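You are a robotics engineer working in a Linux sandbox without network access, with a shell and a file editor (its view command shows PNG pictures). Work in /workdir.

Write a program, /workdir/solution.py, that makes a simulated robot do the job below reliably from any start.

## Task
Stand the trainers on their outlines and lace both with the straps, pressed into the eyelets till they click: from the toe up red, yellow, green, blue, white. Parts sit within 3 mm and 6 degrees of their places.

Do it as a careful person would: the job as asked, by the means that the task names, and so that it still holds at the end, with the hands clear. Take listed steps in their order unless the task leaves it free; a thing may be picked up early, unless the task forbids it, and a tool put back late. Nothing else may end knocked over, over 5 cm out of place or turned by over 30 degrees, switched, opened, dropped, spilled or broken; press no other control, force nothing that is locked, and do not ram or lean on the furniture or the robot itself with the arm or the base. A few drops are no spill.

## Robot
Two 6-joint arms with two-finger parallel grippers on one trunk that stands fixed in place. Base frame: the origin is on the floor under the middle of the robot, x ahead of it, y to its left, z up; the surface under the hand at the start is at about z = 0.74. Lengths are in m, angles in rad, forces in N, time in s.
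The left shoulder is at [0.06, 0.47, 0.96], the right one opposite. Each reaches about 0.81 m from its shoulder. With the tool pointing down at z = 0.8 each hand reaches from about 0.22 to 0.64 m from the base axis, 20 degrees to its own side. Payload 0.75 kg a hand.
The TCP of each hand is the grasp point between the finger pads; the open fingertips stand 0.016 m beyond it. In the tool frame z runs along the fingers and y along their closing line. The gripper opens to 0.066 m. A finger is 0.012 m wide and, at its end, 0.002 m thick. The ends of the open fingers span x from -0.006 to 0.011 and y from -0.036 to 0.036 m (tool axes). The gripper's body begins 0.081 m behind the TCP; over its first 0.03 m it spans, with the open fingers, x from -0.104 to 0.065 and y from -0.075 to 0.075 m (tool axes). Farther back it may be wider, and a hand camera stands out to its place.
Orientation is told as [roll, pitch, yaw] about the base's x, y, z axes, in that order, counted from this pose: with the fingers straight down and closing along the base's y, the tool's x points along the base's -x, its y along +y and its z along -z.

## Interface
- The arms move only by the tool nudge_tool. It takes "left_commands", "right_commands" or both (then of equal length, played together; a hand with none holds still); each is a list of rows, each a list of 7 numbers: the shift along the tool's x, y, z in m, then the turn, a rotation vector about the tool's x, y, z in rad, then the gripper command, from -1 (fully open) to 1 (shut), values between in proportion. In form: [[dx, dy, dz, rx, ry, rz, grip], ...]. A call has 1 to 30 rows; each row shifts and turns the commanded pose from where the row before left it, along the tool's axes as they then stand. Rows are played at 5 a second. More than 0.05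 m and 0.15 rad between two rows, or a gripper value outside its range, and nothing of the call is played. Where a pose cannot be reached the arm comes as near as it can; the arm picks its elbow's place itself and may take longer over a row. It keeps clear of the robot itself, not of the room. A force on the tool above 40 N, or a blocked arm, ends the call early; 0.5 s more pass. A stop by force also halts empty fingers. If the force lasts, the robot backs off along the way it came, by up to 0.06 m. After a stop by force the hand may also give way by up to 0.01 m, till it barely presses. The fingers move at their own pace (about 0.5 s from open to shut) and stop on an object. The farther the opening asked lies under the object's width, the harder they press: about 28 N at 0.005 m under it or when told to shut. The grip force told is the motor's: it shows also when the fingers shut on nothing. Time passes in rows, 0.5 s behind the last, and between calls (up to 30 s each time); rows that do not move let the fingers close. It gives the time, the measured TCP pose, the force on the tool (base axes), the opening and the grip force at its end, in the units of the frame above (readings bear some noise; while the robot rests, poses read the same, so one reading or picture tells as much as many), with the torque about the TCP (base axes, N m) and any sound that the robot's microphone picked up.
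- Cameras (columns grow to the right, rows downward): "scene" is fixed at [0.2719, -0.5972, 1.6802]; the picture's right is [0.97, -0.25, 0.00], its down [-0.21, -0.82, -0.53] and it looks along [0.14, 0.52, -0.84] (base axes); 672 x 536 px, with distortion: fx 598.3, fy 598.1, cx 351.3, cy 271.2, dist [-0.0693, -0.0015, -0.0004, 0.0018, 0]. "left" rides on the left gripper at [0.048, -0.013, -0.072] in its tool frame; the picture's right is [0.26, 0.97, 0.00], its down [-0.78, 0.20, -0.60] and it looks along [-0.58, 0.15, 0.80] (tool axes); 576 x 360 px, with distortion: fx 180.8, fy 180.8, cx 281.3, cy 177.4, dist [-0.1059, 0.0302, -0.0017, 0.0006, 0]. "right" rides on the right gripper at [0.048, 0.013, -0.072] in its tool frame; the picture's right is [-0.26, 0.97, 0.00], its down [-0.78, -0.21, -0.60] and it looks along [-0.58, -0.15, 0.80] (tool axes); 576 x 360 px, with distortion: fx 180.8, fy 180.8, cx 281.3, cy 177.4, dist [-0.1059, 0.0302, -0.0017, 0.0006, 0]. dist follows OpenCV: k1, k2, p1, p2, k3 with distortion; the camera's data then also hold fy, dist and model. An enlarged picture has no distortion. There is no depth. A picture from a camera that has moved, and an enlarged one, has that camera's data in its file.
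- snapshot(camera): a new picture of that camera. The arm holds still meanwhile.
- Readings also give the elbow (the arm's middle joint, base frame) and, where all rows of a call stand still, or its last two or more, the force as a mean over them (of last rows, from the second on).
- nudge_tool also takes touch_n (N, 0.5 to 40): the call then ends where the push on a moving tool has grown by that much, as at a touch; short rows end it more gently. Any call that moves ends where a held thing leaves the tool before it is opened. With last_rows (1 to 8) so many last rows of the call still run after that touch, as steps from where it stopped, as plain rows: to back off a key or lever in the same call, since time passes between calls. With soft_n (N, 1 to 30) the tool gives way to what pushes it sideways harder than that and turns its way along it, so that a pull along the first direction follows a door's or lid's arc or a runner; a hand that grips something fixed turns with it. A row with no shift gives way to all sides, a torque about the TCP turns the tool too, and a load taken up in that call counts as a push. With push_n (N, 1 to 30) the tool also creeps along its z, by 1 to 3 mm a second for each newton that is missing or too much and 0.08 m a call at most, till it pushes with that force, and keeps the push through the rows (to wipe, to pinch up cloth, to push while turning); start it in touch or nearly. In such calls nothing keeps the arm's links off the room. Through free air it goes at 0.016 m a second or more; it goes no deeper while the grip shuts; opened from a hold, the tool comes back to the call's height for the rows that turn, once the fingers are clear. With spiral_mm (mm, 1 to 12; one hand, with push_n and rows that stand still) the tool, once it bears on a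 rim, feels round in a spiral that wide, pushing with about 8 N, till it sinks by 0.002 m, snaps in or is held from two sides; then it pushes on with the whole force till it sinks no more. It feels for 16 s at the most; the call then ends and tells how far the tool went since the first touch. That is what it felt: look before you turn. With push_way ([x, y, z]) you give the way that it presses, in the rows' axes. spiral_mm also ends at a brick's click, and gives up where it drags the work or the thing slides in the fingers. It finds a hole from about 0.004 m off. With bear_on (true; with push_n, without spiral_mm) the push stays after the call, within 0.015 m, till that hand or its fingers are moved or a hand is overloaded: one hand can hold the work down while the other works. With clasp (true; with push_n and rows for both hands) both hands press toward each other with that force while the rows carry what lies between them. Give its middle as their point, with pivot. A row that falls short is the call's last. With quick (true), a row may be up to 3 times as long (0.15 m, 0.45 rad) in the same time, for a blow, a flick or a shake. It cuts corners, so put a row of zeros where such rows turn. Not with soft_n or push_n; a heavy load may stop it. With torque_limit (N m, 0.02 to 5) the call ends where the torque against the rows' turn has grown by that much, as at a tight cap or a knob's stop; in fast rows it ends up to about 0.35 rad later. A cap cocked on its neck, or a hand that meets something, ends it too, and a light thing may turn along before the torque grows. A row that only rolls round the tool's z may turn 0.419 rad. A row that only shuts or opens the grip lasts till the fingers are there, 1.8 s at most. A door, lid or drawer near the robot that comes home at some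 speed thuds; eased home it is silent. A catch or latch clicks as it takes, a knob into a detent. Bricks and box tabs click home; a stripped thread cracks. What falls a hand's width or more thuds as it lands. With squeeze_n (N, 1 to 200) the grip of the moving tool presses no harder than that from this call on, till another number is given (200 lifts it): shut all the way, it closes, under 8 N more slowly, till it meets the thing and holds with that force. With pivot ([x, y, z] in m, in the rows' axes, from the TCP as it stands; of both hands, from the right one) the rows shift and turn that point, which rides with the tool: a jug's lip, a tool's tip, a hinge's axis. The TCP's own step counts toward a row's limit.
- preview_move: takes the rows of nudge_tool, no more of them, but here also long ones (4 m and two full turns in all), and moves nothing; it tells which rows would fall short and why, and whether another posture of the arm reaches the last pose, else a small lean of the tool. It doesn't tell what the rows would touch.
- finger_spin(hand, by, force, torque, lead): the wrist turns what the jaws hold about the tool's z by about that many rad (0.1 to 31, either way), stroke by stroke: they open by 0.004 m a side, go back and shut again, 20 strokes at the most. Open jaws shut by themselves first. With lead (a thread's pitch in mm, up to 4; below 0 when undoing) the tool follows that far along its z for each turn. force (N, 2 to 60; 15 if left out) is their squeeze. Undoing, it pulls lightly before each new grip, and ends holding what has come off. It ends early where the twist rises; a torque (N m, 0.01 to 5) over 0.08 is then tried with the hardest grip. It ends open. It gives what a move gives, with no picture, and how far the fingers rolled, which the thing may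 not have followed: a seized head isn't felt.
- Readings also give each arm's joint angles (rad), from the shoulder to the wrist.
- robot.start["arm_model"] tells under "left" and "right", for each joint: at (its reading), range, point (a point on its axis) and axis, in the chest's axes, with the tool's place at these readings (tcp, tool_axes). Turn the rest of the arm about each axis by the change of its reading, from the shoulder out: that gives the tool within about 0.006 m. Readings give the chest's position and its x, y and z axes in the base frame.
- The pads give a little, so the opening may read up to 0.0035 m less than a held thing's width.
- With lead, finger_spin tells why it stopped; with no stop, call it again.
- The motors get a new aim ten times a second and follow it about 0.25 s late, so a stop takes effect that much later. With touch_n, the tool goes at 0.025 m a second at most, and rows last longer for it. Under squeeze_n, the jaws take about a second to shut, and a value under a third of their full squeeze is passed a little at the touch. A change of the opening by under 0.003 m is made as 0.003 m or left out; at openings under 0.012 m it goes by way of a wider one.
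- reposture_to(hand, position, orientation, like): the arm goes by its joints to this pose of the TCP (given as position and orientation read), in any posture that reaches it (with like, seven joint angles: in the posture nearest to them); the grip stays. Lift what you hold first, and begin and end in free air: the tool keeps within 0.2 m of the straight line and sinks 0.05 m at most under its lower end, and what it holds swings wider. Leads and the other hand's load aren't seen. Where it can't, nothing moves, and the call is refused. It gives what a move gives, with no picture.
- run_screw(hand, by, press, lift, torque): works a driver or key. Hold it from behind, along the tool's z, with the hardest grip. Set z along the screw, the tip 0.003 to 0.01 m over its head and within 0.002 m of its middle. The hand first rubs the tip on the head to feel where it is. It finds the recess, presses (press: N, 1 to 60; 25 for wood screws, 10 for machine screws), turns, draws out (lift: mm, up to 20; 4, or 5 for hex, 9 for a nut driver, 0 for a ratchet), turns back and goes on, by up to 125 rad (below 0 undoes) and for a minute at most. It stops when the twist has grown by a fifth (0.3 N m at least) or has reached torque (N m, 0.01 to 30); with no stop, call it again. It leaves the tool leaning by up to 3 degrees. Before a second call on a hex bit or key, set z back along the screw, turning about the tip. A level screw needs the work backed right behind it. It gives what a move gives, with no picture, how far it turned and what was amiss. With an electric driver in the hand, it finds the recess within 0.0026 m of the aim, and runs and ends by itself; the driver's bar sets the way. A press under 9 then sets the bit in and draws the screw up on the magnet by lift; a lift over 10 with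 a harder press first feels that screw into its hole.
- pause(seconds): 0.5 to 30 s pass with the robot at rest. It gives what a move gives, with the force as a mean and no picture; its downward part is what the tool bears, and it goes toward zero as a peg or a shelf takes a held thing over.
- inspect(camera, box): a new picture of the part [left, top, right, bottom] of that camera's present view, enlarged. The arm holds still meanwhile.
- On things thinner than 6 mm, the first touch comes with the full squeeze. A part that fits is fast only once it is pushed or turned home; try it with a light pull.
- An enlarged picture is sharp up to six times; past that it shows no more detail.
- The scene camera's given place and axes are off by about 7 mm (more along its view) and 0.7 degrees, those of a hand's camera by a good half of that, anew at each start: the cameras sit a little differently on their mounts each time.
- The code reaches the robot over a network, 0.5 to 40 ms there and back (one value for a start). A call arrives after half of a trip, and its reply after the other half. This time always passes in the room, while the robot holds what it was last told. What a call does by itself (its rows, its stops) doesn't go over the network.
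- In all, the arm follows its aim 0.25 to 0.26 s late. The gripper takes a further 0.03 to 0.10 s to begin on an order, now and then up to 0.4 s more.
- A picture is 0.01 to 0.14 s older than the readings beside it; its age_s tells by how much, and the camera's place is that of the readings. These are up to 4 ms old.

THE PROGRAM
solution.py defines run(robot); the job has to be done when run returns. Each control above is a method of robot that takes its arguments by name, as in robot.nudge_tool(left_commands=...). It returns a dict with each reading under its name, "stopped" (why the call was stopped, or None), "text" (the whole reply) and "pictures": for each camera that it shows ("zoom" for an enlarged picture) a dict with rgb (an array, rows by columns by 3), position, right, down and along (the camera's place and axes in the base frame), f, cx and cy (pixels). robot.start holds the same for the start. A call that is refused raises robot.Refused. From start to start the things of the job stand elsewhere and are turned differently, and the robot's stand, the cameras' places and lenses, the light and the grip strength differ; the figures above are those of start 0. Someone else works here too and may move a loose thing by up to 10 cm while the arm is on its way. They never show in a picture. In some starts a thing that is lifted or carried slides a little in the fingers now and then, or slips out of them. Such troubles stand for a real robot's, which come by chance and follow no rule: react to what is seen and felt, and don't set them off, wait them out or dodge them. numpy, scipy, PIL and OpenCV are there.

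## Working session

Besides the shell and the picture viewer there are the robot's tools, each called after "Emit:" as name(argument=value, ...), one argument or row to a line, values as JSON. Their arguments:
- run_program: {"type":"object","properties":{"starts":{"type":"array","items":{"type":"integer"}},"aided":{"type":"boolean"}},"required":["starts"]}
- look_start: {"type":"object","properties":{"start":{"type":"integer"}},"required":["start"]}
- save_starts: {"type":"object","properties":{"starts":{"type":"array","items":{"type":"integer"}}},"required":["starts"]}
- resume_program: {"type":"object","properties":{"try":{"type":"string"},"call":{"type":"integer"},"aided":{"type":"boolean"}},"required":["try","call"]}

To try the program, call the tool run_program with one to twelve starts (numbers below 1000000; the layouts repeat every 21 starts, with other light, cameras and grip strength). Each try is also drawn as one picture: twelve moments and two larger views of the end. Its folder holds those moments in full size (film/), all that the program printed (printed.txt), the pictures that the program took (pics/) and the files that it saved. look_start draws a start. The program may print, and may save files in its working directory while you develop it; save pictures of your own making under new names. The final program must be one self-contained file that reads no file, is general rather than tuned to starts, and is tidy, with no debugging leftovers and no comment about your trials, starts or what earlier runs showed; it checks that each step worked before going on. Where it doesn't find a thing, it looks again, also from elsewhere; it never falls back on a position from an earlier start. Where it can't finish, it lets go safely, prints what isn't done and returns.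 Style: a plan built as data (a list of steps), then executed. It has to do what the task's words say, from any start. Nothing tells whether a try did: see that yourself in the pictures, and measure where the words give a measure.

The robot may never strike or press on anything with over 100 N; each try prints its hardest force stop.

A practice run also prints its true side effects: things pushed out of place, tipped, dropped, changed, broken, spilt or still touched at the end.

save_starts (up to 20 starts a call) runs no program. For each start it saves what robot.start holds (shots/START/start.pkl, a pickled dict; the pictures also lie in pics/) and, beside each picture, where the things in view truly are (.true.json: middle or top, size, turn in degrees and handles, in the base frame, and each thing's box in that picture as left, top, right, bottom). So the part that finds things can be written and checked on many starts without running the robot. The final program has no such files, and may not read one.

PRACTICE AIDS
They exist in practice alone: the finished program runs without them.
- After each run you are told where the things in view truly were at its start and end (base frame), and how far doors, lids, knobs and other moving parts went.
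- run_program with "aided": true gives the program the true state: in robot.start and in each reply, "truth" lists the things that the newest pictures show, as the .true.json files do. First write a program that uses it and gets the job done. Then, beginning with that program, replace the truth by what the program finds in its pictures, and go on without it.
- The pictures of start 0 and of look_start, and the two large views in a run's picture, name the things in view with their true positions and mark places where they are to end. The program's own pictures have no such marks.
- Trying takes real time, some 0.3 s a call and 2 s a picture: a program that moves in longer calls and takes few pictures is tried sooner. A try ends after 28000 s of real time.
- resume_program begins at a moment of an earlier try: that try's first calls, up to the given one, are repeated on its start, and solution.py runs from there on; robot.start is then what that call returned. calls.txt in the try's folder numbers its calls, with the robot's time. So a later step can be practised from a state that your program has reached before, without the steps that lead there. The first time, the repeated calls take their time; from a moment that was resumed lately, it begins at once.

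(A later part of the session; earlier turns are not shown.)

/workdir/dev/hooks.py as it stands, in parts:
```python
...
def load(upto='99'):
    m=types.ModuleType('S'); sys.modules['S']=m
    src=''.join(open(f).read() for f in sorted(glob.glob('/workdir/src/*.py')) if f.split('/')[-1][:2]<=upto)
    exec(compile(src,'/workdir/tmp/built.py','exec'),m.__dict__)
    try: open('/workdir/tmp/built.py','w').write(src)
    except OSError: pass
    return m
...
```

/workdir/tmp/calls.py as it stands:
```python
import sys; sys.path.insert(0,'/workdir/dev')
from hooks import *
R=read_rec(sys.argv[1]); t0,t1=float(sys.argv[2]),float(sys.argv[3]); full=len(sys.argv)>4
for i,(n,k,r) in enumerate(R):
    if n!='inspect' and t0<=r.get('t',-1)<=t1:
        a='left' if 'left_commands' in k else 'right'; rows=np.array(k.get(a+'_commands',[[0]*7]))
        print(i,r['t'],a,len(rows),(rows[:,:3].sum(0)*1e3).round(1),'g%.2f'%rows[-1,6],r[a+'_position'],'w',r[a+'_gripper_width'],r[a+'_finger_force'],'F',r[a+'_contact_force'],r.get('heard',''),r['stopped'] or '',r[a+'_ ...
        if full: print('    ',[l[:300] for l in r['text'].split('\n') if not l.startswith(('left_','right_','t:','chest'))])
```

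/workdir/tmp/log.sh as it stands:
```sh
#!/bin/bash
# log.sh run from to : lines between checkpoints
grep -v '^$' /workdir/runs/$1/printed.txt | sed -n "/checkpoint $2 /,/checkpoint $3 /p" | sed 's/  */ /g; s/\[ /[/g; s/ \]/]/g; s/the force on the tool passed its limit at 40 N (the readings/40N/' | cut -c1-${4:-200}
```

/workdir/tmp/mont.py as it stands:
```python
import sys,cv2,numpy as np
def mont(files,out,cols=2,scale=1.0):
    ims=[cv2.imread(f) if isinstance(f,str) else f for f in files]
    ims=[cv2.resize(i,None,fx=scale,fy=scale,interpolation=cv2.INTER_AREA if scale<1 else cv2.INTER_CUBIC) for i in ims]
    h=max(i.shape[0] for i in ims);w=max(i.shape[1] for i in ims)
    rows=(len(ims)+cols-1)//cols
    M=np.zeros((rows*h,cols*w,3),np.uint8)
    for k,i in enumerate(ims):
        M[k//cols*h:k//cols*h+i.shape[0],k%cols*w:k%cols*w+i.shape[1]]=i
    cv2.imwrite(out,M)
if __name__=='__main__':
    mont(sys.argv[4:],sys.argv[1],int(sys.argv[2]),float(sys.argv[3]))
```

```bash
cd /workdir; tmp/log.sh 021_start33 10 11 170 | tail -n +50; python3 tmp/calls.py 021_start33 638 668; cd runs/021_start33; python3 ../../tmp/mont.py ../../tmp/m.jpg 3 0.9 $(ls | grep -E '_(630|638|642|651|658|662|670|693|707)s_')
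```

```text
725s check_hold False w0.0 nofit [-0.5 0.3 3.2] [-0. -0.1 -0.3]
725s put_aside False [0.555 -0.339 0.759] yaw161 up[0. 0. 1.]
730s seek_near True sup 0.97/146 [0.557 -0.337 0.757] yaw161 up[0.11 -0.02 0.99]
730s choose_grasp L-ends slant50 lean0 flip1 askew0 trouble 0.06
735s track True sup 0.79/233 [1.7 -0.5 -45.5] [-0.7 -3.9 -0.1]
736s track True sup 0.82/238 [-0.2 -0.6 -25.] [-0.3 -1.1 -0.2]
738s track True sup 0.82/239 [-1.3 -0.6 -14.4] [0.5 0.1 -0.3]
741s note right stopped in row 4 (right hand): the force on the tool passed its limit at 40 N (the reading F [3.3 1.2 -2.3]
741s check_hold True w14.8 sup 0.72/216 [-0.2 0.7 -1.3] [-2. 0.8 0.]
741s take True w14.8
743s note right stopped in row 4 (right hand): the force on the tool passed its limit at 40 N (the reading F [10.7 -2. -0.2]
744s note right stopped in row 3 (right hand): the force on the tool passed its limit at 40 N (the reading F [2. 0.9 -1.]
745s note right stopped in row 3 (right hand): the force on the tool passed its limit at 40 N (the reading F [4.2 0.3 0.9]
745s thread FAILED a move was stopped: stopped in row 3 (right hand): 40N are from after the stop); the commanded pose is now the measured one
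STEP FAILED 10 a move was stopped: stopped in row 3 (right hand): 40N are from after the stop); the commanded pose is now the measured one
== checkpoint 11 call 605 t 747.5
523 638.1 right 2 [ 0.3 -0.2  4.3] g0.22 [0.5715, -0.3376, 0.787] w 0.0269 0.0 F [-14.8, -1.8, 5.6]   
525 639.7 right 4 [-0.1  0.  10.2] g0.22 [0.5745, -0.3333, 0.7802] w 0.0269 0.1 F [-15.4, -2.5, 6.7]   
526 640.6 right 1 [0. 0. 0.] g1.00 [0.5748, -0.3328, 0.7804] w 0.0151 33.3 F [-14.9, -3.7, 11.1]   
527 641.9 right 5 [-31.8  -1.5 -35.9] g1.00 [0.5737, -0.3352, 0.7826] w 0.0148 32.3 F [3.7, 0.1, -0.4]  stopped in row 4 (right hand): the force on the tool passed its limit at 40 N (the readings are from after the stop); the commanded pose is now the measured one 
529 643.0 right 22 [-156.1  202.   -37.3] g1.00 [0.5735, -0.3369, 0.7932] w 0.0 25.5 F [-4.1, -2.0, 4.4]  stopped in row 3 (right hand): the force on the tool passed its limit at 40 N (the readings are from after the stop); the commanded pose is now the measured one 
530 648.0 right 22 [-147.2  206.3  -29.9] g1.00 [0.5482, -0.1081, 0.8877] w 0.0 25.4 F [3.9, 3.3, 6.6]   
532 651.0 right 12 [ -48.6 -216.     2.8] g1.00 [0.5823, -0.3264, 0.9343] w 0.0 26.5 F [-21.5, -4.8, -4.0]   
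535 656.0 right 19 [164.3 -16.2  38.9] g0.22 [0.5514, -0.3791, 0.8173] w 0.026 0.2 F [-13.5, 2.3, 5.6]   
537 657.2 right 2 [ 3.6  4.8 26.1] g0.22 [0.5541, -0.3618, 0.7991] w 0.026 0.1 F [-15.5, -1.2, 5.9]   
539 658.4 right 2 [ 0.1  0.8 10.9] g0.22 [0.5554, -0.3548, 0.7914] w 0.026 0.1 F [-15.8, -0.7, 5.8]   
541 660.1 right 5 [ 0.7  0.1 14. ] g0.22 [0.5579, -0.3451, 0.7822] w 0.026 0.2 F [-13.8, -1.0, 8.4]   
542 661.0 right 1 [0. 0. 0.] g1.00 [0.5578, -0.3446, 0.7827] w 0.0148 32.8 F [-19.4, 0.3, 7.9]   
543 662.2 right 5 [-33.8   2.1 -29.6] g1.00 [0.5575, -0.3449, 0.7832] w 0.0148 33.1 F [2.6, 0.1, -2.0]  stopped in row 4 (right hand): the force on the tool passed its limit at 40 N (the readings are from after the stop); the commanded pose is now the measured one 
545 663.4 right 26 [-194.6  198.5  -35.6] g1.00 [0.5569, -0.3461, 0.7863] w 0.0148 32.7 F [-0.6, -0.2, 1.3]  stopped in row 3 (right hand): the force on the tool passed its limit at 40 N (the readings are from after the stop); the commanded pose is now the measured one 
546 664.5 right 26 [-191.5  201.3  -34.4] g1.00 [0.5569, -0.3471, 0.7888] w 0.0148 32.9 F [1.5, -0.4, -0.1]  stopped in row 3 (right hand): the force on the tool passed its limit at 40 N (the readings are from after the stop); the commanded pose is now the measured one 
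547 666.2 right 26 [-187.7  204.2  -34.4] g1.00 [0.5561, -0.345, 0.862] w 0.0 25.9 F [-0.5, 0.0, 0.9]  stopped in row 4 (right hand): the held thing left the tool; the commanded pose is now the measured one 
```

View /workdir/tmp/m.jpg

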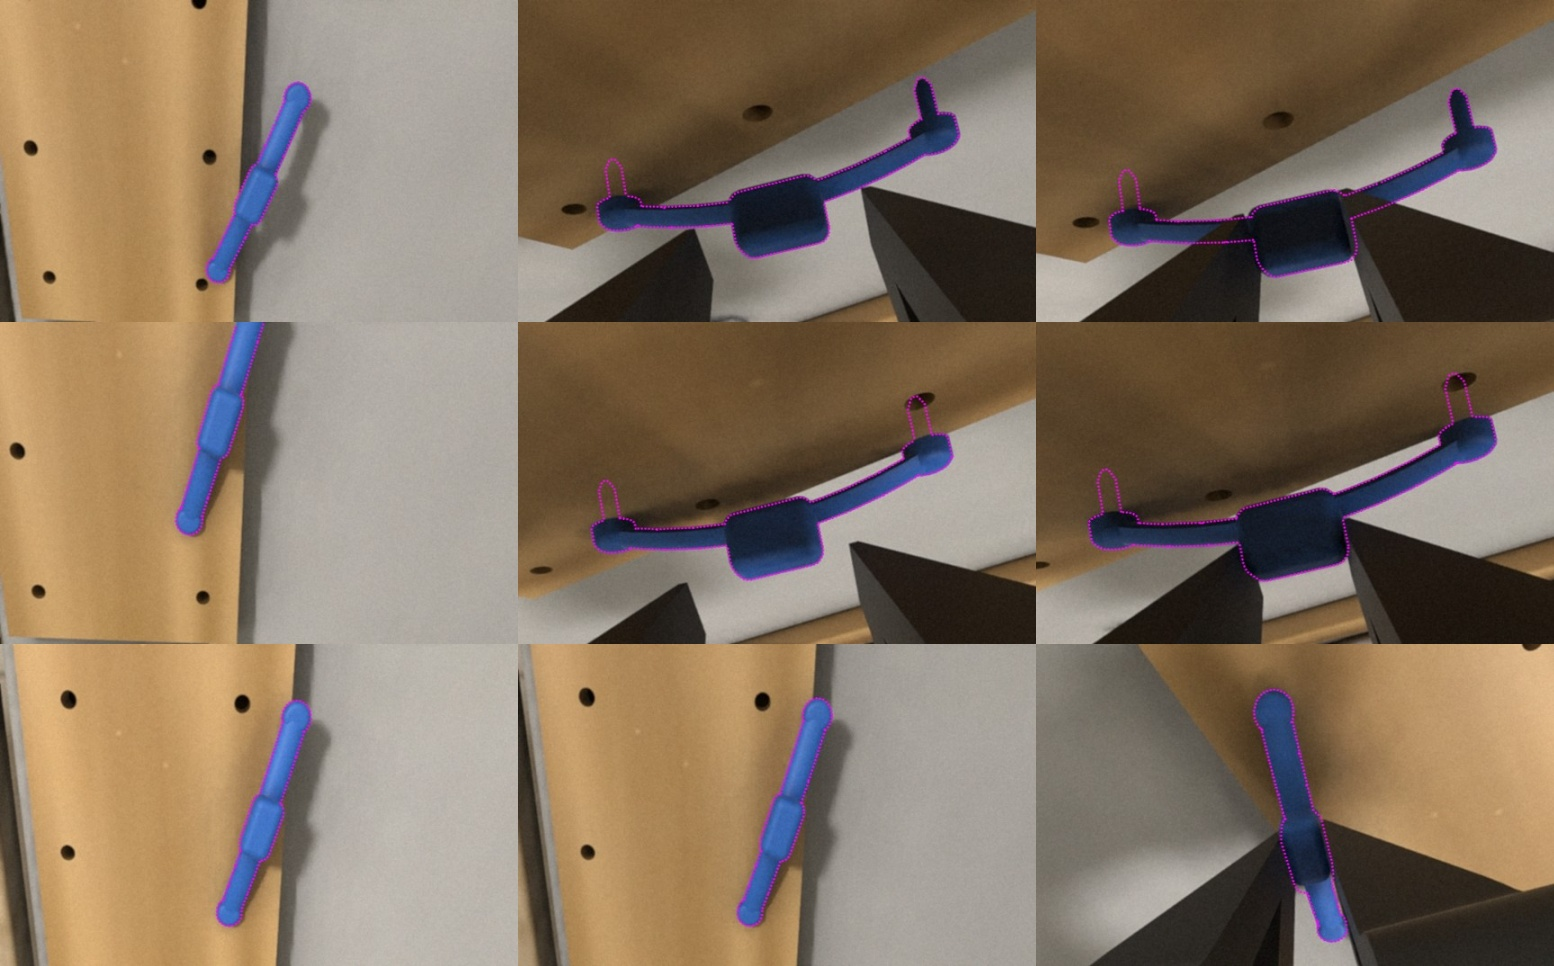

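```bash
cd /workdir; python3 -c "
import json
for s in range(21):
    d=json.load(open(f'shots/{s}/pics/000_scene.true.json')) if __import__('os').path.exists(f'shots/{s}/pics/000_scene.true.json') else []
    print(s,[(t['name'][:3],t['centre'],t['yaw'],t['tilt']) for t in d if 'strap' in t['name'] and (t['tilt']!=90 or t['centre'][2]>.746)])
"
```

```text
Traceback (most recent call last):
  File "<string>", line 5, in <module>
    print(s,[(t['name'][:3],t['centre'],t['yaw'],t['tilt']) for t in d if 'strap' in t['name'] and (t['tilt']!=90 or t['centre'][2]>.746)])
                                                                                     ~^^^^^^^^
TypeError: string indices must be integers, not 'str'
```

```bash
cd /workdir; python3 -c "
import json,os
for s in range(21):
    if not os.path.exists(f'shots/{s}/pics/000_scene.true.json'): print(s,'none'); continue
    d=json.load(open(f'shots/{s}/pics/000_scene.true.json')); d=d['things'] if isinstance(d,dict) else d
    print(s,[(t['name'][:3],t['centre'],t['yaw'],t['tilt']) for t in d if 'strap' in t['name'] and (t['tilt']!=90 or t['centre'][2]>.746)])
"; ls shots; for r in runs/019* runs/021*; do echo $r; grep -v '^$' $r/printed.txt | grep -A9 -E 'seek_near True.* (1\.|0\.99) *\]' | grep -E 'seek_near True.* (1\.|0\.99) *\]|take|note|check_hold' | sed 's/  */ /g' | cut -c1-120 | head -8; done
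```

```text
0 [('red', [0.525, -0.363, 0.757], -90.0, 0), ('yel', [0.605, -0.363, 0.757], -90.0, 0), ('blu', [0.485, 0.303, 0.757], -90.0, 0)]
1 [('gre', [0.445, -0.363, 0.757], -90.0, 0)]
2 [('red', [0.525, -0.363, 0.757], -90.0, 0)]
3 [('red', [0.525, -0.363, 0.757], -90.0, 0), ('yel', [0.605, -0.363, 0.757], -90.0, 0), ('gre', [0.445, -0.363, 0.757], -90.0, 0), ('gre', [0.605, 0.303, 0.757], -90.0, 0)]
4 [('red', [0.427, -0.386, 0.757], -22.0, 0), ('gre', [0.605, 0.303, 0.757], -90.0, 0)]
5 [('yel', [0.605, -0.363, 0.757], -90.0, 0), ('blu', [0.512, -0.359, 0.758], -96.0, 0), ('whi', [0.485, -0.363, 0.757], -90.0, 0), ('whi', [0.525, 0.303, 0.757], -90.0, 0)]
6 [('blu', [0.485, 0.303, 0.757], -90.0, 0), ('whi', [0.525, 0.303, 0.757], -90.0, 0)]
7 [('whi', [0.485, -0.313, 0.757], -90.0, 0), ('whi', [0.525, 0.353, 0.757], -90.0, 0)]
8 [('yel', [0.605, -0.363, 0.757], -90.0, 0), ('gre', [0.445, -0.363, 0.757], -90.0, 0), ('blu', [0.469, 0.275, 0.757], -172.0, 0)]
9 [('yel', [0.605, -0.363, 0.757], -90.0, 0), ('blu', [0.565, -0.363, 0.757], -90.0, 0)]
10 [('blu', [0.565, -0.363, 0.757], -90.0, 0), ('whi', [0.485, -0.363, 0.757], -90.0, 0), ('whi', [0.525, 0.303, 0.757], -90.0, 0)]
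11 [('gre', [0.445, -0.363, 0.757], -90.0, 0), ('whi', [0.525, 0.303, 0.757], -90.0, 0)]
12 [('blu', [0.573, -0.32, 0.757], -23.0, 0), ('red', [0.565, 0.303, 0.757], -90.0, 0), ('blu', [0.485, 0.303, 0.757], -90.0, 0)]
13 [('gre', [0.445, -0.363, 0.757], -90.0, 0), ('whi', [0.5, 0.349, 0.755], -30.0, 11)]
14 [('red', [0.525, -0.363, 0.757], -90.0, 0), ('yel', [0.605, -0.363, 0.757], -90.0, 0), ('gre', [0.487, -0.361, 0.758], 119.0, 0), ('whi', [0.525, 0.303, 0.757], -90.0, 0)]
15 [('blu', [0.565, -0.363, 0.757], -90.0, 0), ('whi', [0.485, -0.363, 0.757], -90.0, 0)]
16 [('gre', [0.445, -0.363, 0.757], -90.0, 0)]
17 [('gre', [0.443, -0.339, 0.757], 18.0, 1), ('blu', [0.565, -0.363, 0.757], -90.0, 0), ('gre', [0.605, 0.303, 0.757], -90.0, 0)]
18 [('blu', [0.445, -0.361, 0.758], -108.0, 0), ('yel', [0.47, 0.304, 0.758], 76.0, 0)]
19 [('gre', [0.605, 0.303, 0.757], -90.0, 0)]
20 none
0
1
10
11
12
13
14
15
16
17
18
19
2
3
4
5
6
7
8
9
runs/019_start0
119s seek_near True sup 0.96/115 [ 0.535 -0.362 0.754] yaw90 up[-0. -0.01 1. ]
130s check_hold True w15.0 sup 0.97/296 [-0. 3.9 -1.3] [-0. -0.1 -0.4]
130s take True w15.0
246s seek_near True sup 0.80/101 [ 0.613 -0.362 0.755] yaw90 up[-0.01 -0.02 1. ]
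247s note right stopped in row 4 (right hand): the force on the tool passed its limit at 40 N (the reading F [-34.2 -6.2
258s check_hold True w15.0 sup 0.95/308 [ 0. 5.2 -1.3] [ 0.6 0.1 -0.1]
258s take True w15.0
516s seek_near True sup 0.96/128 [0.481 0.298 0.754] yaw90 up[-0.01 -0.01 1. ]
runs/019_start1
runs/019_start2
112s seek_near True sup 0.97/111 [ 0.52 -0.365 0.754] yaw90 up[-0.01 0. 1. ]
124s check_hold True w14.9 sup 0.98/278 [-0.2 1.3 -1.2] [-0.3 0.3 0.2]
124s take True w14.9
runs/019_start3
119s seek_near True sup 0.96/111 [ 0.527 -0.363 0.754] yaw90 up[-0.01 -0. 1. ]
130s check_hold True w14.8 sup 0.96/282 [-0. 2.4 -1.1] [-1.5 -0.3 -0.3]
130s take True w14.8
242s seek_near True sup 0.86/108 [ 0.606 -0.363 0.755] yaw90 up[-0.02 -0.02 1. ]
248s take False w26.9
255s seek_near True sup 0.85/115 [ 0.606 -0.363 0.755] yaw90 up[-0.02 -0.02 1. ]
260s take False w25.8
267s seek_near True sup 0.83/114 [ 0.606 -0.363 0.755] yaw90 up[-0.02 -0.02 1. ]
runs/021_start21
109s seek_near True sup 0.95/111 [ 0.534 -0.363 0.754] yaw90 up[-0. -0. 1.]
121s check_hold True w14.7 sup 0.97/278 [-0.1 1.4 -1.1] [-0.5 0.2 -0.1]
121s take True w14.7
251s seek_near True sup 0.83/104 [ 0.613 -0.364 0.755] yaw90 up[-0.01 -0.02 1. ]
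263s check_hold True w14.7 sup 0.98/283 [ 0. 0.2 -0.1] [12.4 0. -0.4]
263s take True w14.7
590s seek_near True sup 0.97/129 [0.482 0.298 0.755] yaw90 up[-0.01 -0.01 1. ]
601s check_hold True w7.7 sup 0.99/101 [ 0.4 -0.1 2.3] [-0.5 0.1 0.4]
runs/021_start22
330s seek_near True sup 0.96/125 [ 0.452 -0.354 0.755] yaw91 up[-0.01 0. 1. ]
341s check_hold True w8.0 sup 0.90/94 [-0.7 -0.3 1.8] [-1.7 1.8 -0.8]
341s take True w8.0
356s check_hold True w8.0 sup 0.95/96 [-0.6 -0.4 1.8] [-1.6 1.9 -0.9]
runs/021_start24
113s seek_near True sup 0.97/113 [ 0.528 -0.361 0.754] yaw90 up[-0.01 -0. 1. ]
124s check_hold True w14.8 sup 0.98/270 [-0.1 -0.3 0.2] [ 9.7 -0.1 -0.4]
124s take True w14.8
220s seek_near True sup 0.79/100 [ 0.608 -0.361 0.755] yaw90 up[-0.02 -0.03 1. ]
231s check_hold True w14.8 sup 0.98/278 [-0.1 -0.7 -0.3] [ 2.9 -0.1 -0.3]
231s take True w14.8
328s seek_near True sup 0.97/124 [ 0.449 -0.361 0.754] yaw89 up[-0.01 -0. 1. ]
341s check_hold True w14.8 sup 0.98/285 [-0.1 0.3 -0.5] [10.5 0.1 0.1]
runs/021_start25
109s seek_near True sup 0.94/118 [ 0.432 -0.377 0.754] yaw158 up[-0.01 -0.01 1. ]
121s note right stopped in row 4 (right hand): the force on the tool passed its limit at 40 N (the reading F [-11.7 -7.3
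121s check_hold False w0.0 nofit [0. 0. 0.] [0. 0. 0.]
121s take False w0.0
401s seek_near True sup 0.96/129 [0.612 0.294 0.754] yaw89 up[-0.01 -0.01 1. ]
414s check_hold True w8.1 sup 0.69/76 [ 1.2 2.1 -1.3] [9.7 1.3 0.1]
414s take True w8.1
422s check_hold True w8.1 sup 0.77/84 [ 1.8 2.3 -1.9] [10.4 1.5 0.1]
runs/021_start33
159s seek_near True sup 0.98/121 [0.56 0.287 0.755] yaw89 up[-0.01 -0.01 1. ]
170s check_hold True w7.8 sup 0.87/110 [ 0.2 -0.2 4.5] [-1.2 -0.3 0.2]
170s take True w7.8
181s check_hold True w7.8 sup 0.95/112 [ 0.2 -0.2 4.5] [-1.4 -0.3 0.1]
630s seek_near True sup 0.96/130 [ 0.576 -0.325 0.753] yaw156 up[ 0. -0.02 1. ]
642s note right stopped in row 4 (right hand): the force on the tool passed its limit at 40 N (the reading F [ 3.7 0.1 -
642s check_hold True w14.8 sup 0.74/178 [ 0.4 -5.3 1.3] [-2.1 -0.1 -0.7]
642s take True w14.8
runs/021_start34
649s seek_near True sup 0.96/128 [ 0.456 -0.369 0.754] yaw89 up[-0.01 -0. 1. ]
661s check_hold True w14.7 sup 0.89/264 [-0.1 1.5 -1.3] [-0.7 -0.2 0.1]
661s take True w14.7
1689s seek_near True sup 0.66/104 [ 0.491 -0.415 0.759] yaw179 up[-0.01 -0.07 1. ]
1697s take False w18.7
1884s seek_near True sup 0.64/94 [ 0.525 -0.415 0.756] yaw179 up[-0. -0.05 1. ]
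1889s take False w18.9
1894s seek_near True sup 0.60/80 [ 0.536 -0.413 0.755] yaw179 up[-0.02 -0.01 1. ]
runs/021_start38
424s seek_near True sup 0.97/137 [ 0.441 -0.338 0.753] yaw18 up[0. 0.01 1. ]
436s note right stopped in row 5 (right hand): the held thing left the tool; the commanded pose is now the F [-3.4 -4.1 
436s check_hold False w0.0 nofit [0. 0. 0.] [0. 0. 0.]
436s take False w0.0
485s seek_near True sup 0.97/127 [0.599 0.304 0.754] yaw90 up[-0.01 -0.01 1. ]
497s check_hold True w15.0 sup 0.93/284 [ 0. 0.8 -1.1] [14.5 -0.1 0.6]
497s take True w15.0
522s seek_near True sup 0.98/132 [ 0.564 -0.363 0.754] yaw90 up[-0. 0. 1.]
```

```bash
cd /workdir; tmp/log.sh 021_start25 4 5 150 | head -32; python3 tmp/calls.py 021_start25 117 124; tmp/log.sh 021_start38 8 9 150 | head -24;  python3 tmp/calls.py 021_start38 432 438; tmp/log.sh 021_start34 13 14 150 | head -24
```

```text
== checkpoint 4 call 112 t 104.6
101s scene_hints red strap of the left trainer [[(0.427), (-0.386)]]
109s seek_near True sup 0.94/118 [0.432 -0.377 0.754] yaw158 up[-0.01 -0.01 1.]
109s choose_grasp L-ends slant50 lean0 flip1 askew0 trouble 0.00
115s track True sup 0.87/226 [4.3 3.7 -49.8] [0.8 0.3 -0.1]
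116s track True sup 0.87/239 [2.3 -0.4 -22.1] [0.2 -0.1 -0.3]
117s track True sup 0.89/241 [1.4 0.2 -14.] [0.1 0.2 -0.1]
121s note right stopped in row 4 (right hand): the force on the tool passed its limit at 40 N (the reading F [-11.7 -7.3 5.2]
121s check_hold False w0.0 nofit [0. 0. 0.] [0. 0. 0.]
121s take False w0.0
130s seek_near True sup 0.97/112 [0.4 -0.376 0.745] yaw-24 up[-0.4 -0.92 -0.01]
130s choose_grasp S-ends slant66 lean0 flip-1 askew0 trouble 0.00
134s track True sup 0.98/240 [-0.6 1.3 -40.] [0.2 -0.1 -0.2]
135s track True sup 0.96/175 [-0.9 2.1 -22.4] [-0.4 -0.6 -0.3]
136s track True sup 0.94/120 [-0.5 1.2 -12.8] [0.3 -0.4 0.4]
141s check_hold True w15.0 sup 1.00/65 [0.1 -0.1 -0.8] [-1.9 0.3 -0.2]
141s take True w15.0
152s check_hold True w15.0 sup 1.00/64 [0.1 -0.3 -1.] [-2.4 0.3 -0.2]
157s put_aside True [0.38 -0.263 0.744] yaw-160 up[-0.34 0.94 -0.01]
157s choose_grasp L-ends slant54 lean0 flip1 askew0 trouble 0.00
166s track True sup 0.97/264 [-3.9 -9.7 -48.4] [1.5 0.7 0.1]
167s track False sup 0.00/0 [1.5 -1.2 -23.] [0.6 0.1 0.7]
167s take False w27.0
174s seek_near True sup 0.94/195 [0.332 -0.341 0.744] yaw-175 up[-0.08 1. -0.01]
174s choose_grasp L-ends slant60 lean0 flip1 askew0 trouble 0.00
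179s track True sup 0.96/259 [-1.5 -4.6 -46.5] [0.3 0.9 0.5]
180s track True sup 0.97/261 [1.5 -4. -25.3] [0.3 0.1 0.3]
181s track True sup 0.91/248 [-0.1 -2.4 -13.3] [0.4 -0. 0.3]
182s track True sup 0.90/244 [-0.2 -1.6 -9.7] [0.6 -0.3 -0.]
186s check_hold True w15.0 sup 0.90/262 [0.2 -0.7 -0.9] [0.1 -1.3 0.1]
186s take True w15.0
193s measure [-2.3 12.5 24.3] [0.4 0.5 0.] shoe [2.4 0.8 -2.] [0.3 -0.7 0.5] hold True w15.0 sup 0.84/192 [0.1 -0.4 -1.] [0.3 -1.2 0.9]
121 117.4 right 2 [-1.1  0.2  8.7] g0.22 [0.4403, -0.3676, 0.7916] w 0.0258 0.0 F [16.4, 10.1, -8.3]   
123 119.1 right 5 [ 4.4 -3.3 21.1] g0.22 [0.4359, -0.3767, 0.7832] w 0.0258 0.1 F [9.5, 7.3, -2.7]   
124 120.0 right 1 [0. 0. 0.] g1.00 [0.4364, -0.377, 0.783] w 0.015 24.0 F [16.0, 11.3, 0.1]   
125 121.3 right 5 [-28.2   0.  -27.6] g1.00 [0.436, -0.3783, 0.7908] w 0.0 18.5 F [-11.7, -7.3, 5.2]  stopped in row 4 (right hand): the force on the tool passed its limit at 40 N (the readings are from after the stop); the commanded pose is now the measured one 
126 122.0 right 1 [-4.2 -0.2 -2.1] g1.00 [0.4361, -0.3782, 0.79] w 0.0 19.1 F [1.7, 0.2, 0.5]   
127 123.0 right 1 [0. 0. 0.] g0.36 [0.4361, -0.3782, 0.79] w 0.021 0.1 F [-0.3, 0.3, 1.2]   
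== checkpoint 8 call 365 t 414.2
419s scene_hints green strap of the left trainer [[(0.441), (-0.339)], [(0.703), (-0.447)]]
424s seek_near True sup 0.97/137 [0.441 -0.338 0.753] yaw18 up[0. 0.01 1.]
424s choose_grasp L-ends slant54 lean0 flip1 askew0 trouble 0.00
430s track True sup 0.87/243 [0.2 4.5 -48.1] [-0.2 -1.1 -0.6]
431s track True sup 0.84/234 [-1. 0.2 -23.9] [-0.1 0. 0.3]
432s track True sup 0.86/243 [0.5 0.6 -10.] [0.3 -0.4 -0.1]
436s note right stopped in row 5 (right hand): the held thing left the tool; the commanded pose is now the F [-3.4 -4.1 2.1]
436s check_hold False w0.0 nofit [0. 0. 0.] [0. 0. 0.]
436s take False w0.0
444s seek_near True sup 0.91/88 [0.4 -0.341 0.744] yaw-152 up[-0.48 0.88 0.]
444s choose_grasp L-ends slant60 lean0 flip1 askew0 trouble 0.00
449s track True sup 0.96/273 [4.3 -2.2 -46.3] [0.1 0. -0.3]
450s track True sup 0.94/270 [1.2 -0.1 -24.8] [0. -0.2 -0.5]
452s track True sup 0.88/255 [0.5 1. -12.8] [-0.2 0.1 -0.1]
456s check_hold True w15.0 sup 0.92/281 [-0.1 -1.5 -1.] [0.1 -0. -0.8]
456s take True w15.0
462s measure [-0.1 13.1 23.7] [0.6 0.7 0.5] shoe [1.2 0.2 -1.9] [0.2 -0.3 -0.2] hold True w15.0 sup 0.86/211 [-0.1 -1.5 -1.1] [0.1 0.2 -0.3]
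464s measure [0.9 4.2 16.5] [-0.1 0.1 0.6] shoe [1.8 0.3 -2.] [0.2 -0.5 -0.1] hold True w15.0 sup 0.86/226 [-0.1 -1.3 -1.1] [-0.4 0. 0.1]
465s measure [-1. 0.6 11.1] [0.9 0.1 0.2] shoe [1.4 0.2 -2.1] [0.2 -0.1 -0.3] hold True w15.0 sup 0.86/240 [-0.1 -1.3 -1.] [0.8 0. 0.1]
467s measure [0.2 -1.5 0.9] [-4.3 0. 0.6] shoe [-0.3 -0.7 -2.2] [0.2 -0.1 -0.1] hold True w15.0 sup 0.63/191 [-0. -1.1 -0.8] [-3.3 -0.3 0.9]
469s note right snap F [2.9 4.2 13.8]
469s press None [0.1 -2. -0.7] [-4.4 -0.3 0.6] F[2.9 4.2 13.8]
473s thread True [-1.6 22. 5.4] [-4.2 0.1 0.5] F[12.7 13.5 -8.4]
377 433.3 right 4 [-0.3 -0.  11.7] g0.22 [0.4359, -0.327, 0.774] w 0.0272 0.0 F [2.6, 7.4, 5.5]   
378 434.2 right 1 [0. 0. 0.] g1.00 [0.435, -0.326, 0.7736] w 0.0147 25.1 F [-0.4, 4.8, 7.9]   
379 435.9 right 5 [-31.5   3.6 -32.6] g1.00 [0.4341, -0.3259, 0.8023] w 0.0 19.2 F [-3.4, -4.1, 2.1]  stopped in row 5 (right hand): the held thing left the tool; the commanded pose is now the measured one 
380 436.6 right 1 [-4.2  0.9 -4.1] g1.00 [0.4336, -0.3263, 0.8027] w 0.0 19.4 F [-0.9, -0.5, -5.0]   
381 438.0 right 1 [0. 0. 0.] g0.36 [0.4337, -0.3263, 0.8027] w 0.0211 0.1 F [1.4, 1.2, 0.1]   
== checkpoint 13 call 1495 t 2003.8
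2010s scene_hints white strap of the right trainer [[(0.501), (0.353)], [(0.685), (0.429)], [(0.793), (0.557)], [(0.778), (0.52)]]
2016s seek_near True sup 0.69/100 [0.505 0.35 0.755] yaw150 up[0.01 0.04 1.]
2016s choose_grasp L-ends slant54 lean0 flip1 askew0 trouble 0.16
2022s track False sup 0.26/72 [-1.4 -1.8 -45.] [0.3 -0.2 0.1]
2022s take False w26.9
2030s seek_near True sup 0.71/110 [0.505 0.35 0.755] yaw150 up[-0.03 0.07 1.]
2030s choose_grasp L-ends slant50 lean0 flip1 askew0 trouble 0.32
2036s track True sup 0.83/236 [3.5 -3.7 -47.9] [-1.2 -2.4 2.1]
2037s track True sup 0.73/219 [-0.2 -2.9 -27.3] [0.5 -0.5 -0.1]
2038s track True sup 0.83/244 [2.2 1.6 -12.3] [-0. 0.8 0.1]
2040s track True sup 0.82/245 [1. 2. -7.7] [-0.1 0.4 0.1]
2044s check_hold True w14.9 sup 0.82/193 [0.5 -2.7 2.9] [2.3 -0.5 -3.6]
2044s take True w14.9
2047s measure [-0.3 11.8 18.9] [-0.8 -0.2 0.] shoe [3.5 -0.7 -2.3] [0.1 -0.9 0.2] hold True w14.9 sup 0.88/197 [0.4 -2.8 2.9] [1.2 -0.3 -3.7]
2049s measure [-0.9 4.6 19.2] [-0.2 0.1 -0.3] shoe [3.5 -0.5 -2.4] [0.2 -0.9 0.2] hold True w14.9 sup 0.83/173 [0.5 -2.7 2.9] [1.2 -0.1 -4.1]
2051s measure [1. -0.1 13.5] [-0.5 -0. -0.4] shoe [3.9 -0.6 -2.2] [0.1 -1. 0.2] hold True w14.9 sup 0.83/178 [0.5 -2.6 3.] [0.8 0.1 -4.4]
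2053s measure [-0.8 -1.4 5.2] [-0.4 1. -0.2] shoe [4. -0.3 -2.] [0.7 -0.9 0.2] hold True w14.9 sup 0.83/202 [0.6 -2.6 3.] [1.2 0.1 -4.4]
2057s measure [-1.4 4.7 14.3] [0.1 -1.1 -0.1] shoe [3.8 -0.3 -2.3] [0.2 -0.9 0.3] hold True w14.9 sup 0.88/201 [0.5 -2.6 2.9] [1.2 0.2 -4.4]
2058s measure [0.6 0.4 9.] [-0.1 -0.6 -0.1] shoe [3.9 -0.4 -2.1] [0.2 -0.9 0.4] hold True w14.9 sup 0.89/210 [0.5 -2.6 3.] [1. 0.3 -4.5]
2060s measure [-1. -0.1 4.] [-0.2 0.3 -0.2] shoe [3.8 -0.5 -2.2] [0.3 -0.8 0.3] hold True w14.9 sup 0.79/191 [0.6 -2.5 3.] [1.3 0.3 -4.5]
2062s note left snap F [-2.2 0.5 13.4]
2062s press None [0.7 -0.5 -0.8] [-0. 0. -0.1] F[-2.2 0.5 13.4]
2066s thread True [-0.9 19.6 19.1] [-0.1 0. -0.1] F[15.6 -19.9 -5.2]
```

```bash
cd /workdir/runs; python3 ../tmp/mont.py ../tmp/m.jpg 3 0.9 $(ls 021_start25/* | grep -E '_(109|117|118|12[2-9])s_' | head -3) $(ls 021_start38/* | grep -E '_(424|432|433|43[7-9]|44[0-3])s_' | head -3) $(ls 021_start34/* | grep -E '_20[0-3][0-9]s_white' | sed -n '1p;5p;6p')
```

```text
(no output)
```

View /workdir/tmp/m.jpg

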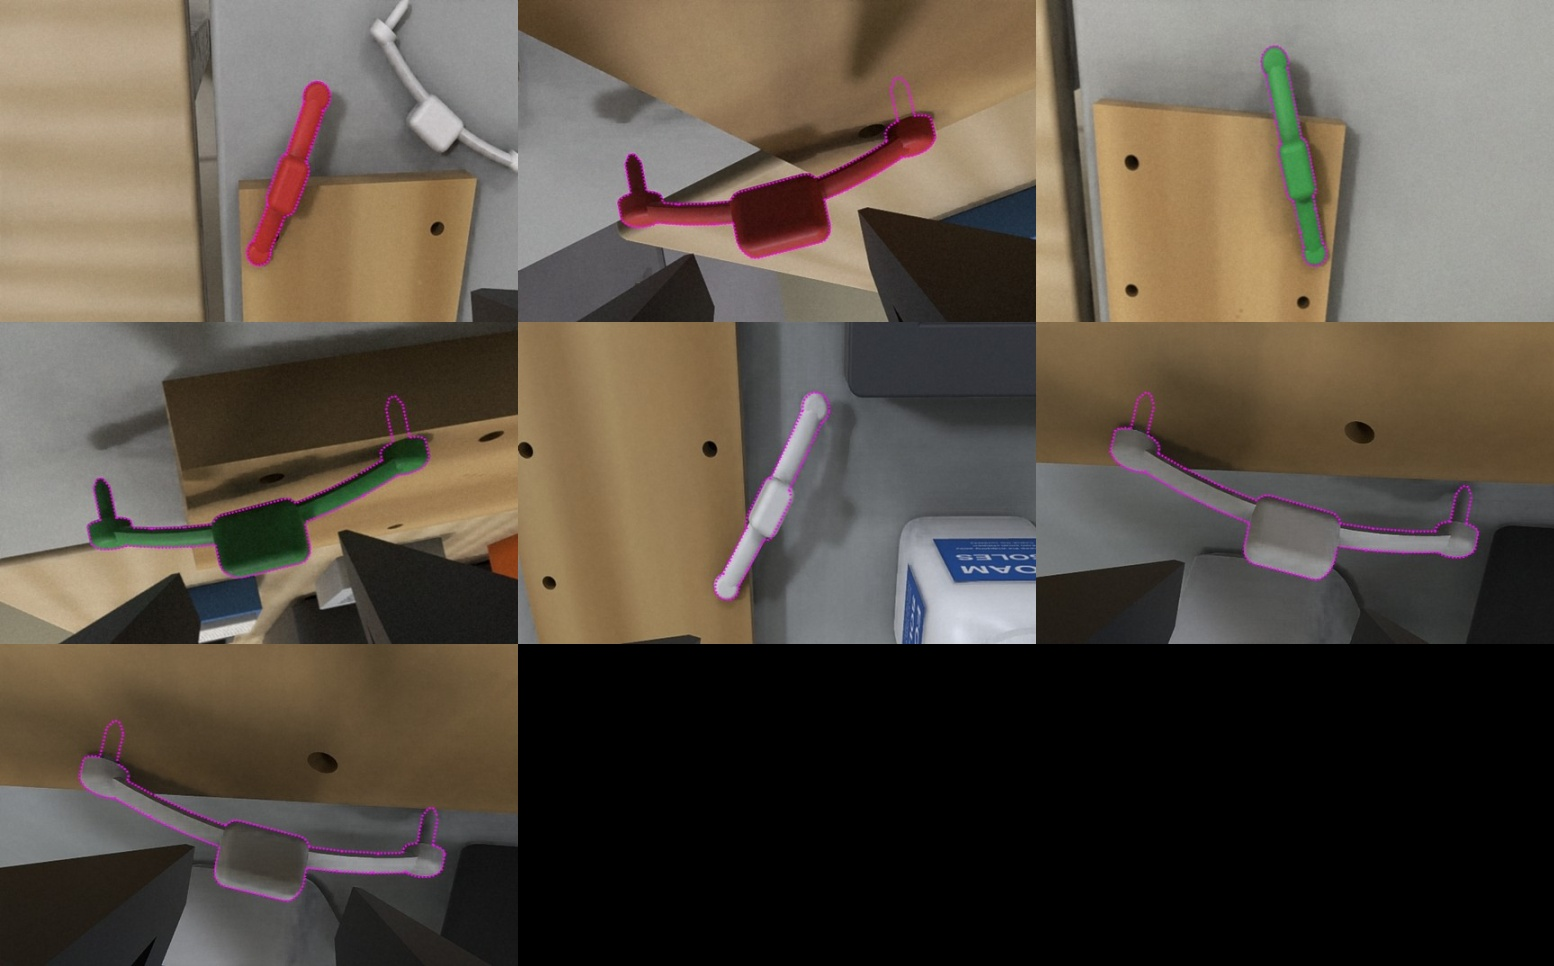

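```bash
cd /workdir; for r in runs/01[89]* runs/021*; do n=$(grep -c 'take True w[0-9]*\.[0-9]$' $r/printed.txt); echo "$r takes $n"; grep -v '^$' $r/printed.txt | grep -E 'take True|left the tool|thud|measure None|check_hold False' | grep -B1 -E 'left the tool|thud|measure None|check_hold False' | grep -v '^--' | sed 's/  */ /g; s/; the commanded.*//' | cut -c1-90 | tr '\n' '|'; echo; done; tmp/log.sh 021_start25 10 14 140 | grep -vE 'track True|measure \[' | head -60
```

```text
runs/018_start0 takes 3

runs/018_start1 takes 2
34s take True w0.0171 32.6N [ 0.6 -0.6 -1.6] [ 0.4 -0.4 -0.2]|38s note right stopped in row 6 (right hand): the held thing left the tool|
runs/019_start0 takes 14

runs/019_start1 takes 2

runs/019_start2 takes 14

runs/019_start3 takes 15

runs/021_start21 takes 18
181s take True w14.7|209s measure None|826s take True w14.7|831s note left thud stopped in row 16 (left hand): the held thing left the tool|831s measure None|
runs/021_start22 takes 15

runs/021_start24 takes 13

runs/021_start25 takes 19
79s take True w0.0177 24.0N [ 1. 0.4 -1.7] [-0.3 -0.2 0. ]|121s check_hold False w0.0 nofit [0. 0. 0.] [0. 0. 0.]|414s take True w8.1|425s note left stopped in row 6 (left hand): the held thing left the tool|
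runs/021_start33 takes 23
642s take True w14.8|648s measure None|662s take True w14.8|666s note right stopped in row 4 (right hand): the held thing left the tool|666s measure None|683s take True w14.6|689s measure None|707s take True w7.8|725s check_hold False w0.0 nofit [-0.5 0.3 3.2] [-0. -0.1 -0.3]|
runs/021_start34 takes 39
1360s take True w14.7|1385s note right stopped in row 30 (right hand): the held thing left the tool|1385s check_hold False w0.0 nofit [ 0.4 -1.4 -1.3] [ 2.2 -0.1 -2. ]|1840s take True w14.7|1860s note right stopped in row 25 (right hand): the held thing left the tool|1860s check_hold False w0.0 nofit [-0. -0.2 -1.3] [ 0. -0.4 -0.1]|
runs/021_start38 takes 16
379s take True w15.0|436s note right stopped in row 5 (right hand): the held thing left the tool|436s check_hold False w0.0 nofit [0. 0. 0.] [0. 0. 0.]|
== checkpoint 10 call 496 t 584.2
589s scene_hints blue strap of the left trainer [[(0.72), (-0.371)], [(0.411), (-0.528)], [(0.43), (-0.553)], [(0.696), (-0.405)]]
596s seek_near True sup 0.96/164 [0.725 -0.359 0.746] yaw47 up[0.74 -0.68 -0.]
596s choose_grasp S-ends slant134 lean0 flip1 askew15 trouble 0.05
606s take False w2.7
613s seek_near True sup 0.95/144 [0.755 -0.366 0.745] yaw-14 up[-0.24 -0.97 -0.]
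613s choose_grasp S-hgt slant90 lean38 flip-1 askew15 trouble 0.24
624s check_hold True w9.9 sup 0.98/168 [-2.7 0.3 0.2] [-0.3 -0.7 1.5]
624s take True w9.9
635s check_hold True w9.9 sup 0.90/151 [-2.6 -2.6 0.1] [0.1 0.2 2.1]
640s put_aside True [0.379 -0.26 0.744] yaw-40 up[-0.64 -0.77 -0.01]
640s choose_grasp L-ends slant54 lean0 flip1 askew0 trouble 0.00
652s check_hold True w15.0 sup 0.99/294 [-0.2 -0.5 -0.8] [0. 0.2 -0.4]
652s take True w15.0
669s note right snap F [-6.5 -5.7 12.6]
669s press None [-0.2 -1.2 -0.] [-3.8 -0.6 0.1] F[-6.5 -5.7 12.6]
672s thread True [-2.3 20.7 4.4] [-3.3 0.2 0.1] F[15.5 15.2 -6.7]
672s is_seated True [-0. -0.1 0.1] [-4. -0.3 0.4] sup 0.89/187
== checkpoint 11 call 567 t 673.6
678s scene_hints blue strap of the right trainer [[(0.738), (0.285)], [(0.532), (0.469)], [(0.546), (0.519)], [(0.391), (0.401)]]
685s seek_near True sup 0.97/175 [0.736 0.28 0.743] yaw-10 up[-0.17 -0.98 0.01]
685s choose_grasp S-hgt slant90 lean38 flip-1 askew12 trouble 1.35
695s check_hold True w9.9 sup 0.97/189 [-2.8 -0.9 -0.] [-0.3 -0.8 -0.9]
695s take True w9.9
705s check_hold True w9.9 sup 0.97/183 [-2.6 -1. -0.1] [-0.1 -0.8 -0.8]
710s put_aside True [0.416 0.2 0.744] yaw-60 up[-0.86 -0.5 0.]
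710s choose_grasp L-ends slant54 lean0 flip1 askew0 trouble 0.00
724s check_hold True w15.0 sup 0.97/294 [0.1 -0.5 -0.8] [0.1 0.2 -0.]
724s take True w15.0
740s note left snap F [11.4 -13.6 15.1]
740s press None [-0. -0.9 -0.3] [-3.3 0.5 -0.3] F[11.4 -13.6 15.1]
743s thread True [-0.7 17.7 15.1] [-3.1 1.1 0.] F[16.8 -23.9 -4.6]
743s is_seated True [-0.3 -0.8 0.2] [-5. -0.6 1.7] sup 0.88/188
== checkpoint 12 call 619 t 744.3
749s scene_hints white strap of the left trainer [[(0.456), (-0.423)], [(0.507), (-0.424)], [(0.411), (-0.429)], [(0.615), (-0.507)]]
755s seek_near True sup 0.70/93 [0.476 -0.398 0.757] yaw-180 up[0.01 -0.05 1.]
755s choose_grasp L-ends slant54 lean0 flip1 askew0 trouble 0.00
761s track False sup 0.12/38 [2.3 2.4 -43.5] [0.1 0.2 0.5]
761s take False w27.0
770s seek_near True sup 0.83/214 [0.412 -0.323 0.746] yaw51 up[0.78 -0.62 0.02]
770s choose_grasp S-hgt slant90 lean-15 flip-1 askew0 trouble 0.06
780s take False w0.0
785s seek_near True sup 0.91/168 [0.411 -0.323 0.745] yaw51 up[0.78 -0.62 0.01]
785s choose_grasp S-hgt slant90 lean-15 flip1 askew0 trouble 0.09
797s take False w0.0
806s seek_near True sup 0.91/169 [0.411 -0.323 0.745] yaw51 up[0.78 -0.62 0.01]
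806s choose_grasp S-ends slant124 lean0 flip1 askew0 trouble 0.08
815s note right stopped in row 4 (right hand): the force on the tool passed its limit at 40 N (the reading F [-5.6 -1.4 5.4]
816s take False w0.0
823s seek_near True sup 0.91/167 [0.41 -0.326 0.745] yaw51 up[0.78 -0.63 0.01]
823s choose_grasp S-ends slant134 lean0 flip1 askew0 trouble 0.09
835s check_hold True w15.0 sup 0.72/167 [-1. -4. 3.8] [2.4 4.3 -1.2]
835s take True w15.0
850s check_hold True w15.0 sup 0.79/198 [-0.9 -4. 3.9] [1.5 3.4 -1.5]
855s put_aside True [0.374 -0.222 0.744] yaw-140 up[-0.65 0.76 0.02]
855s choose_grasp L-ends slant50 lean0 flip1 askew0 trouble 0.00
868s check_hold True w15.0 sup 0.91/272 [0. 0.6 -1.] [0.8 -1. 0.4]
868s take True w15.0
882s note right snap F [-3.7 -6.5 9.4]
882s press None [-0.4 -0.4 -0.4] [-1.6 0.3 -0.] F[-3.7 -6.5 9.4]
```

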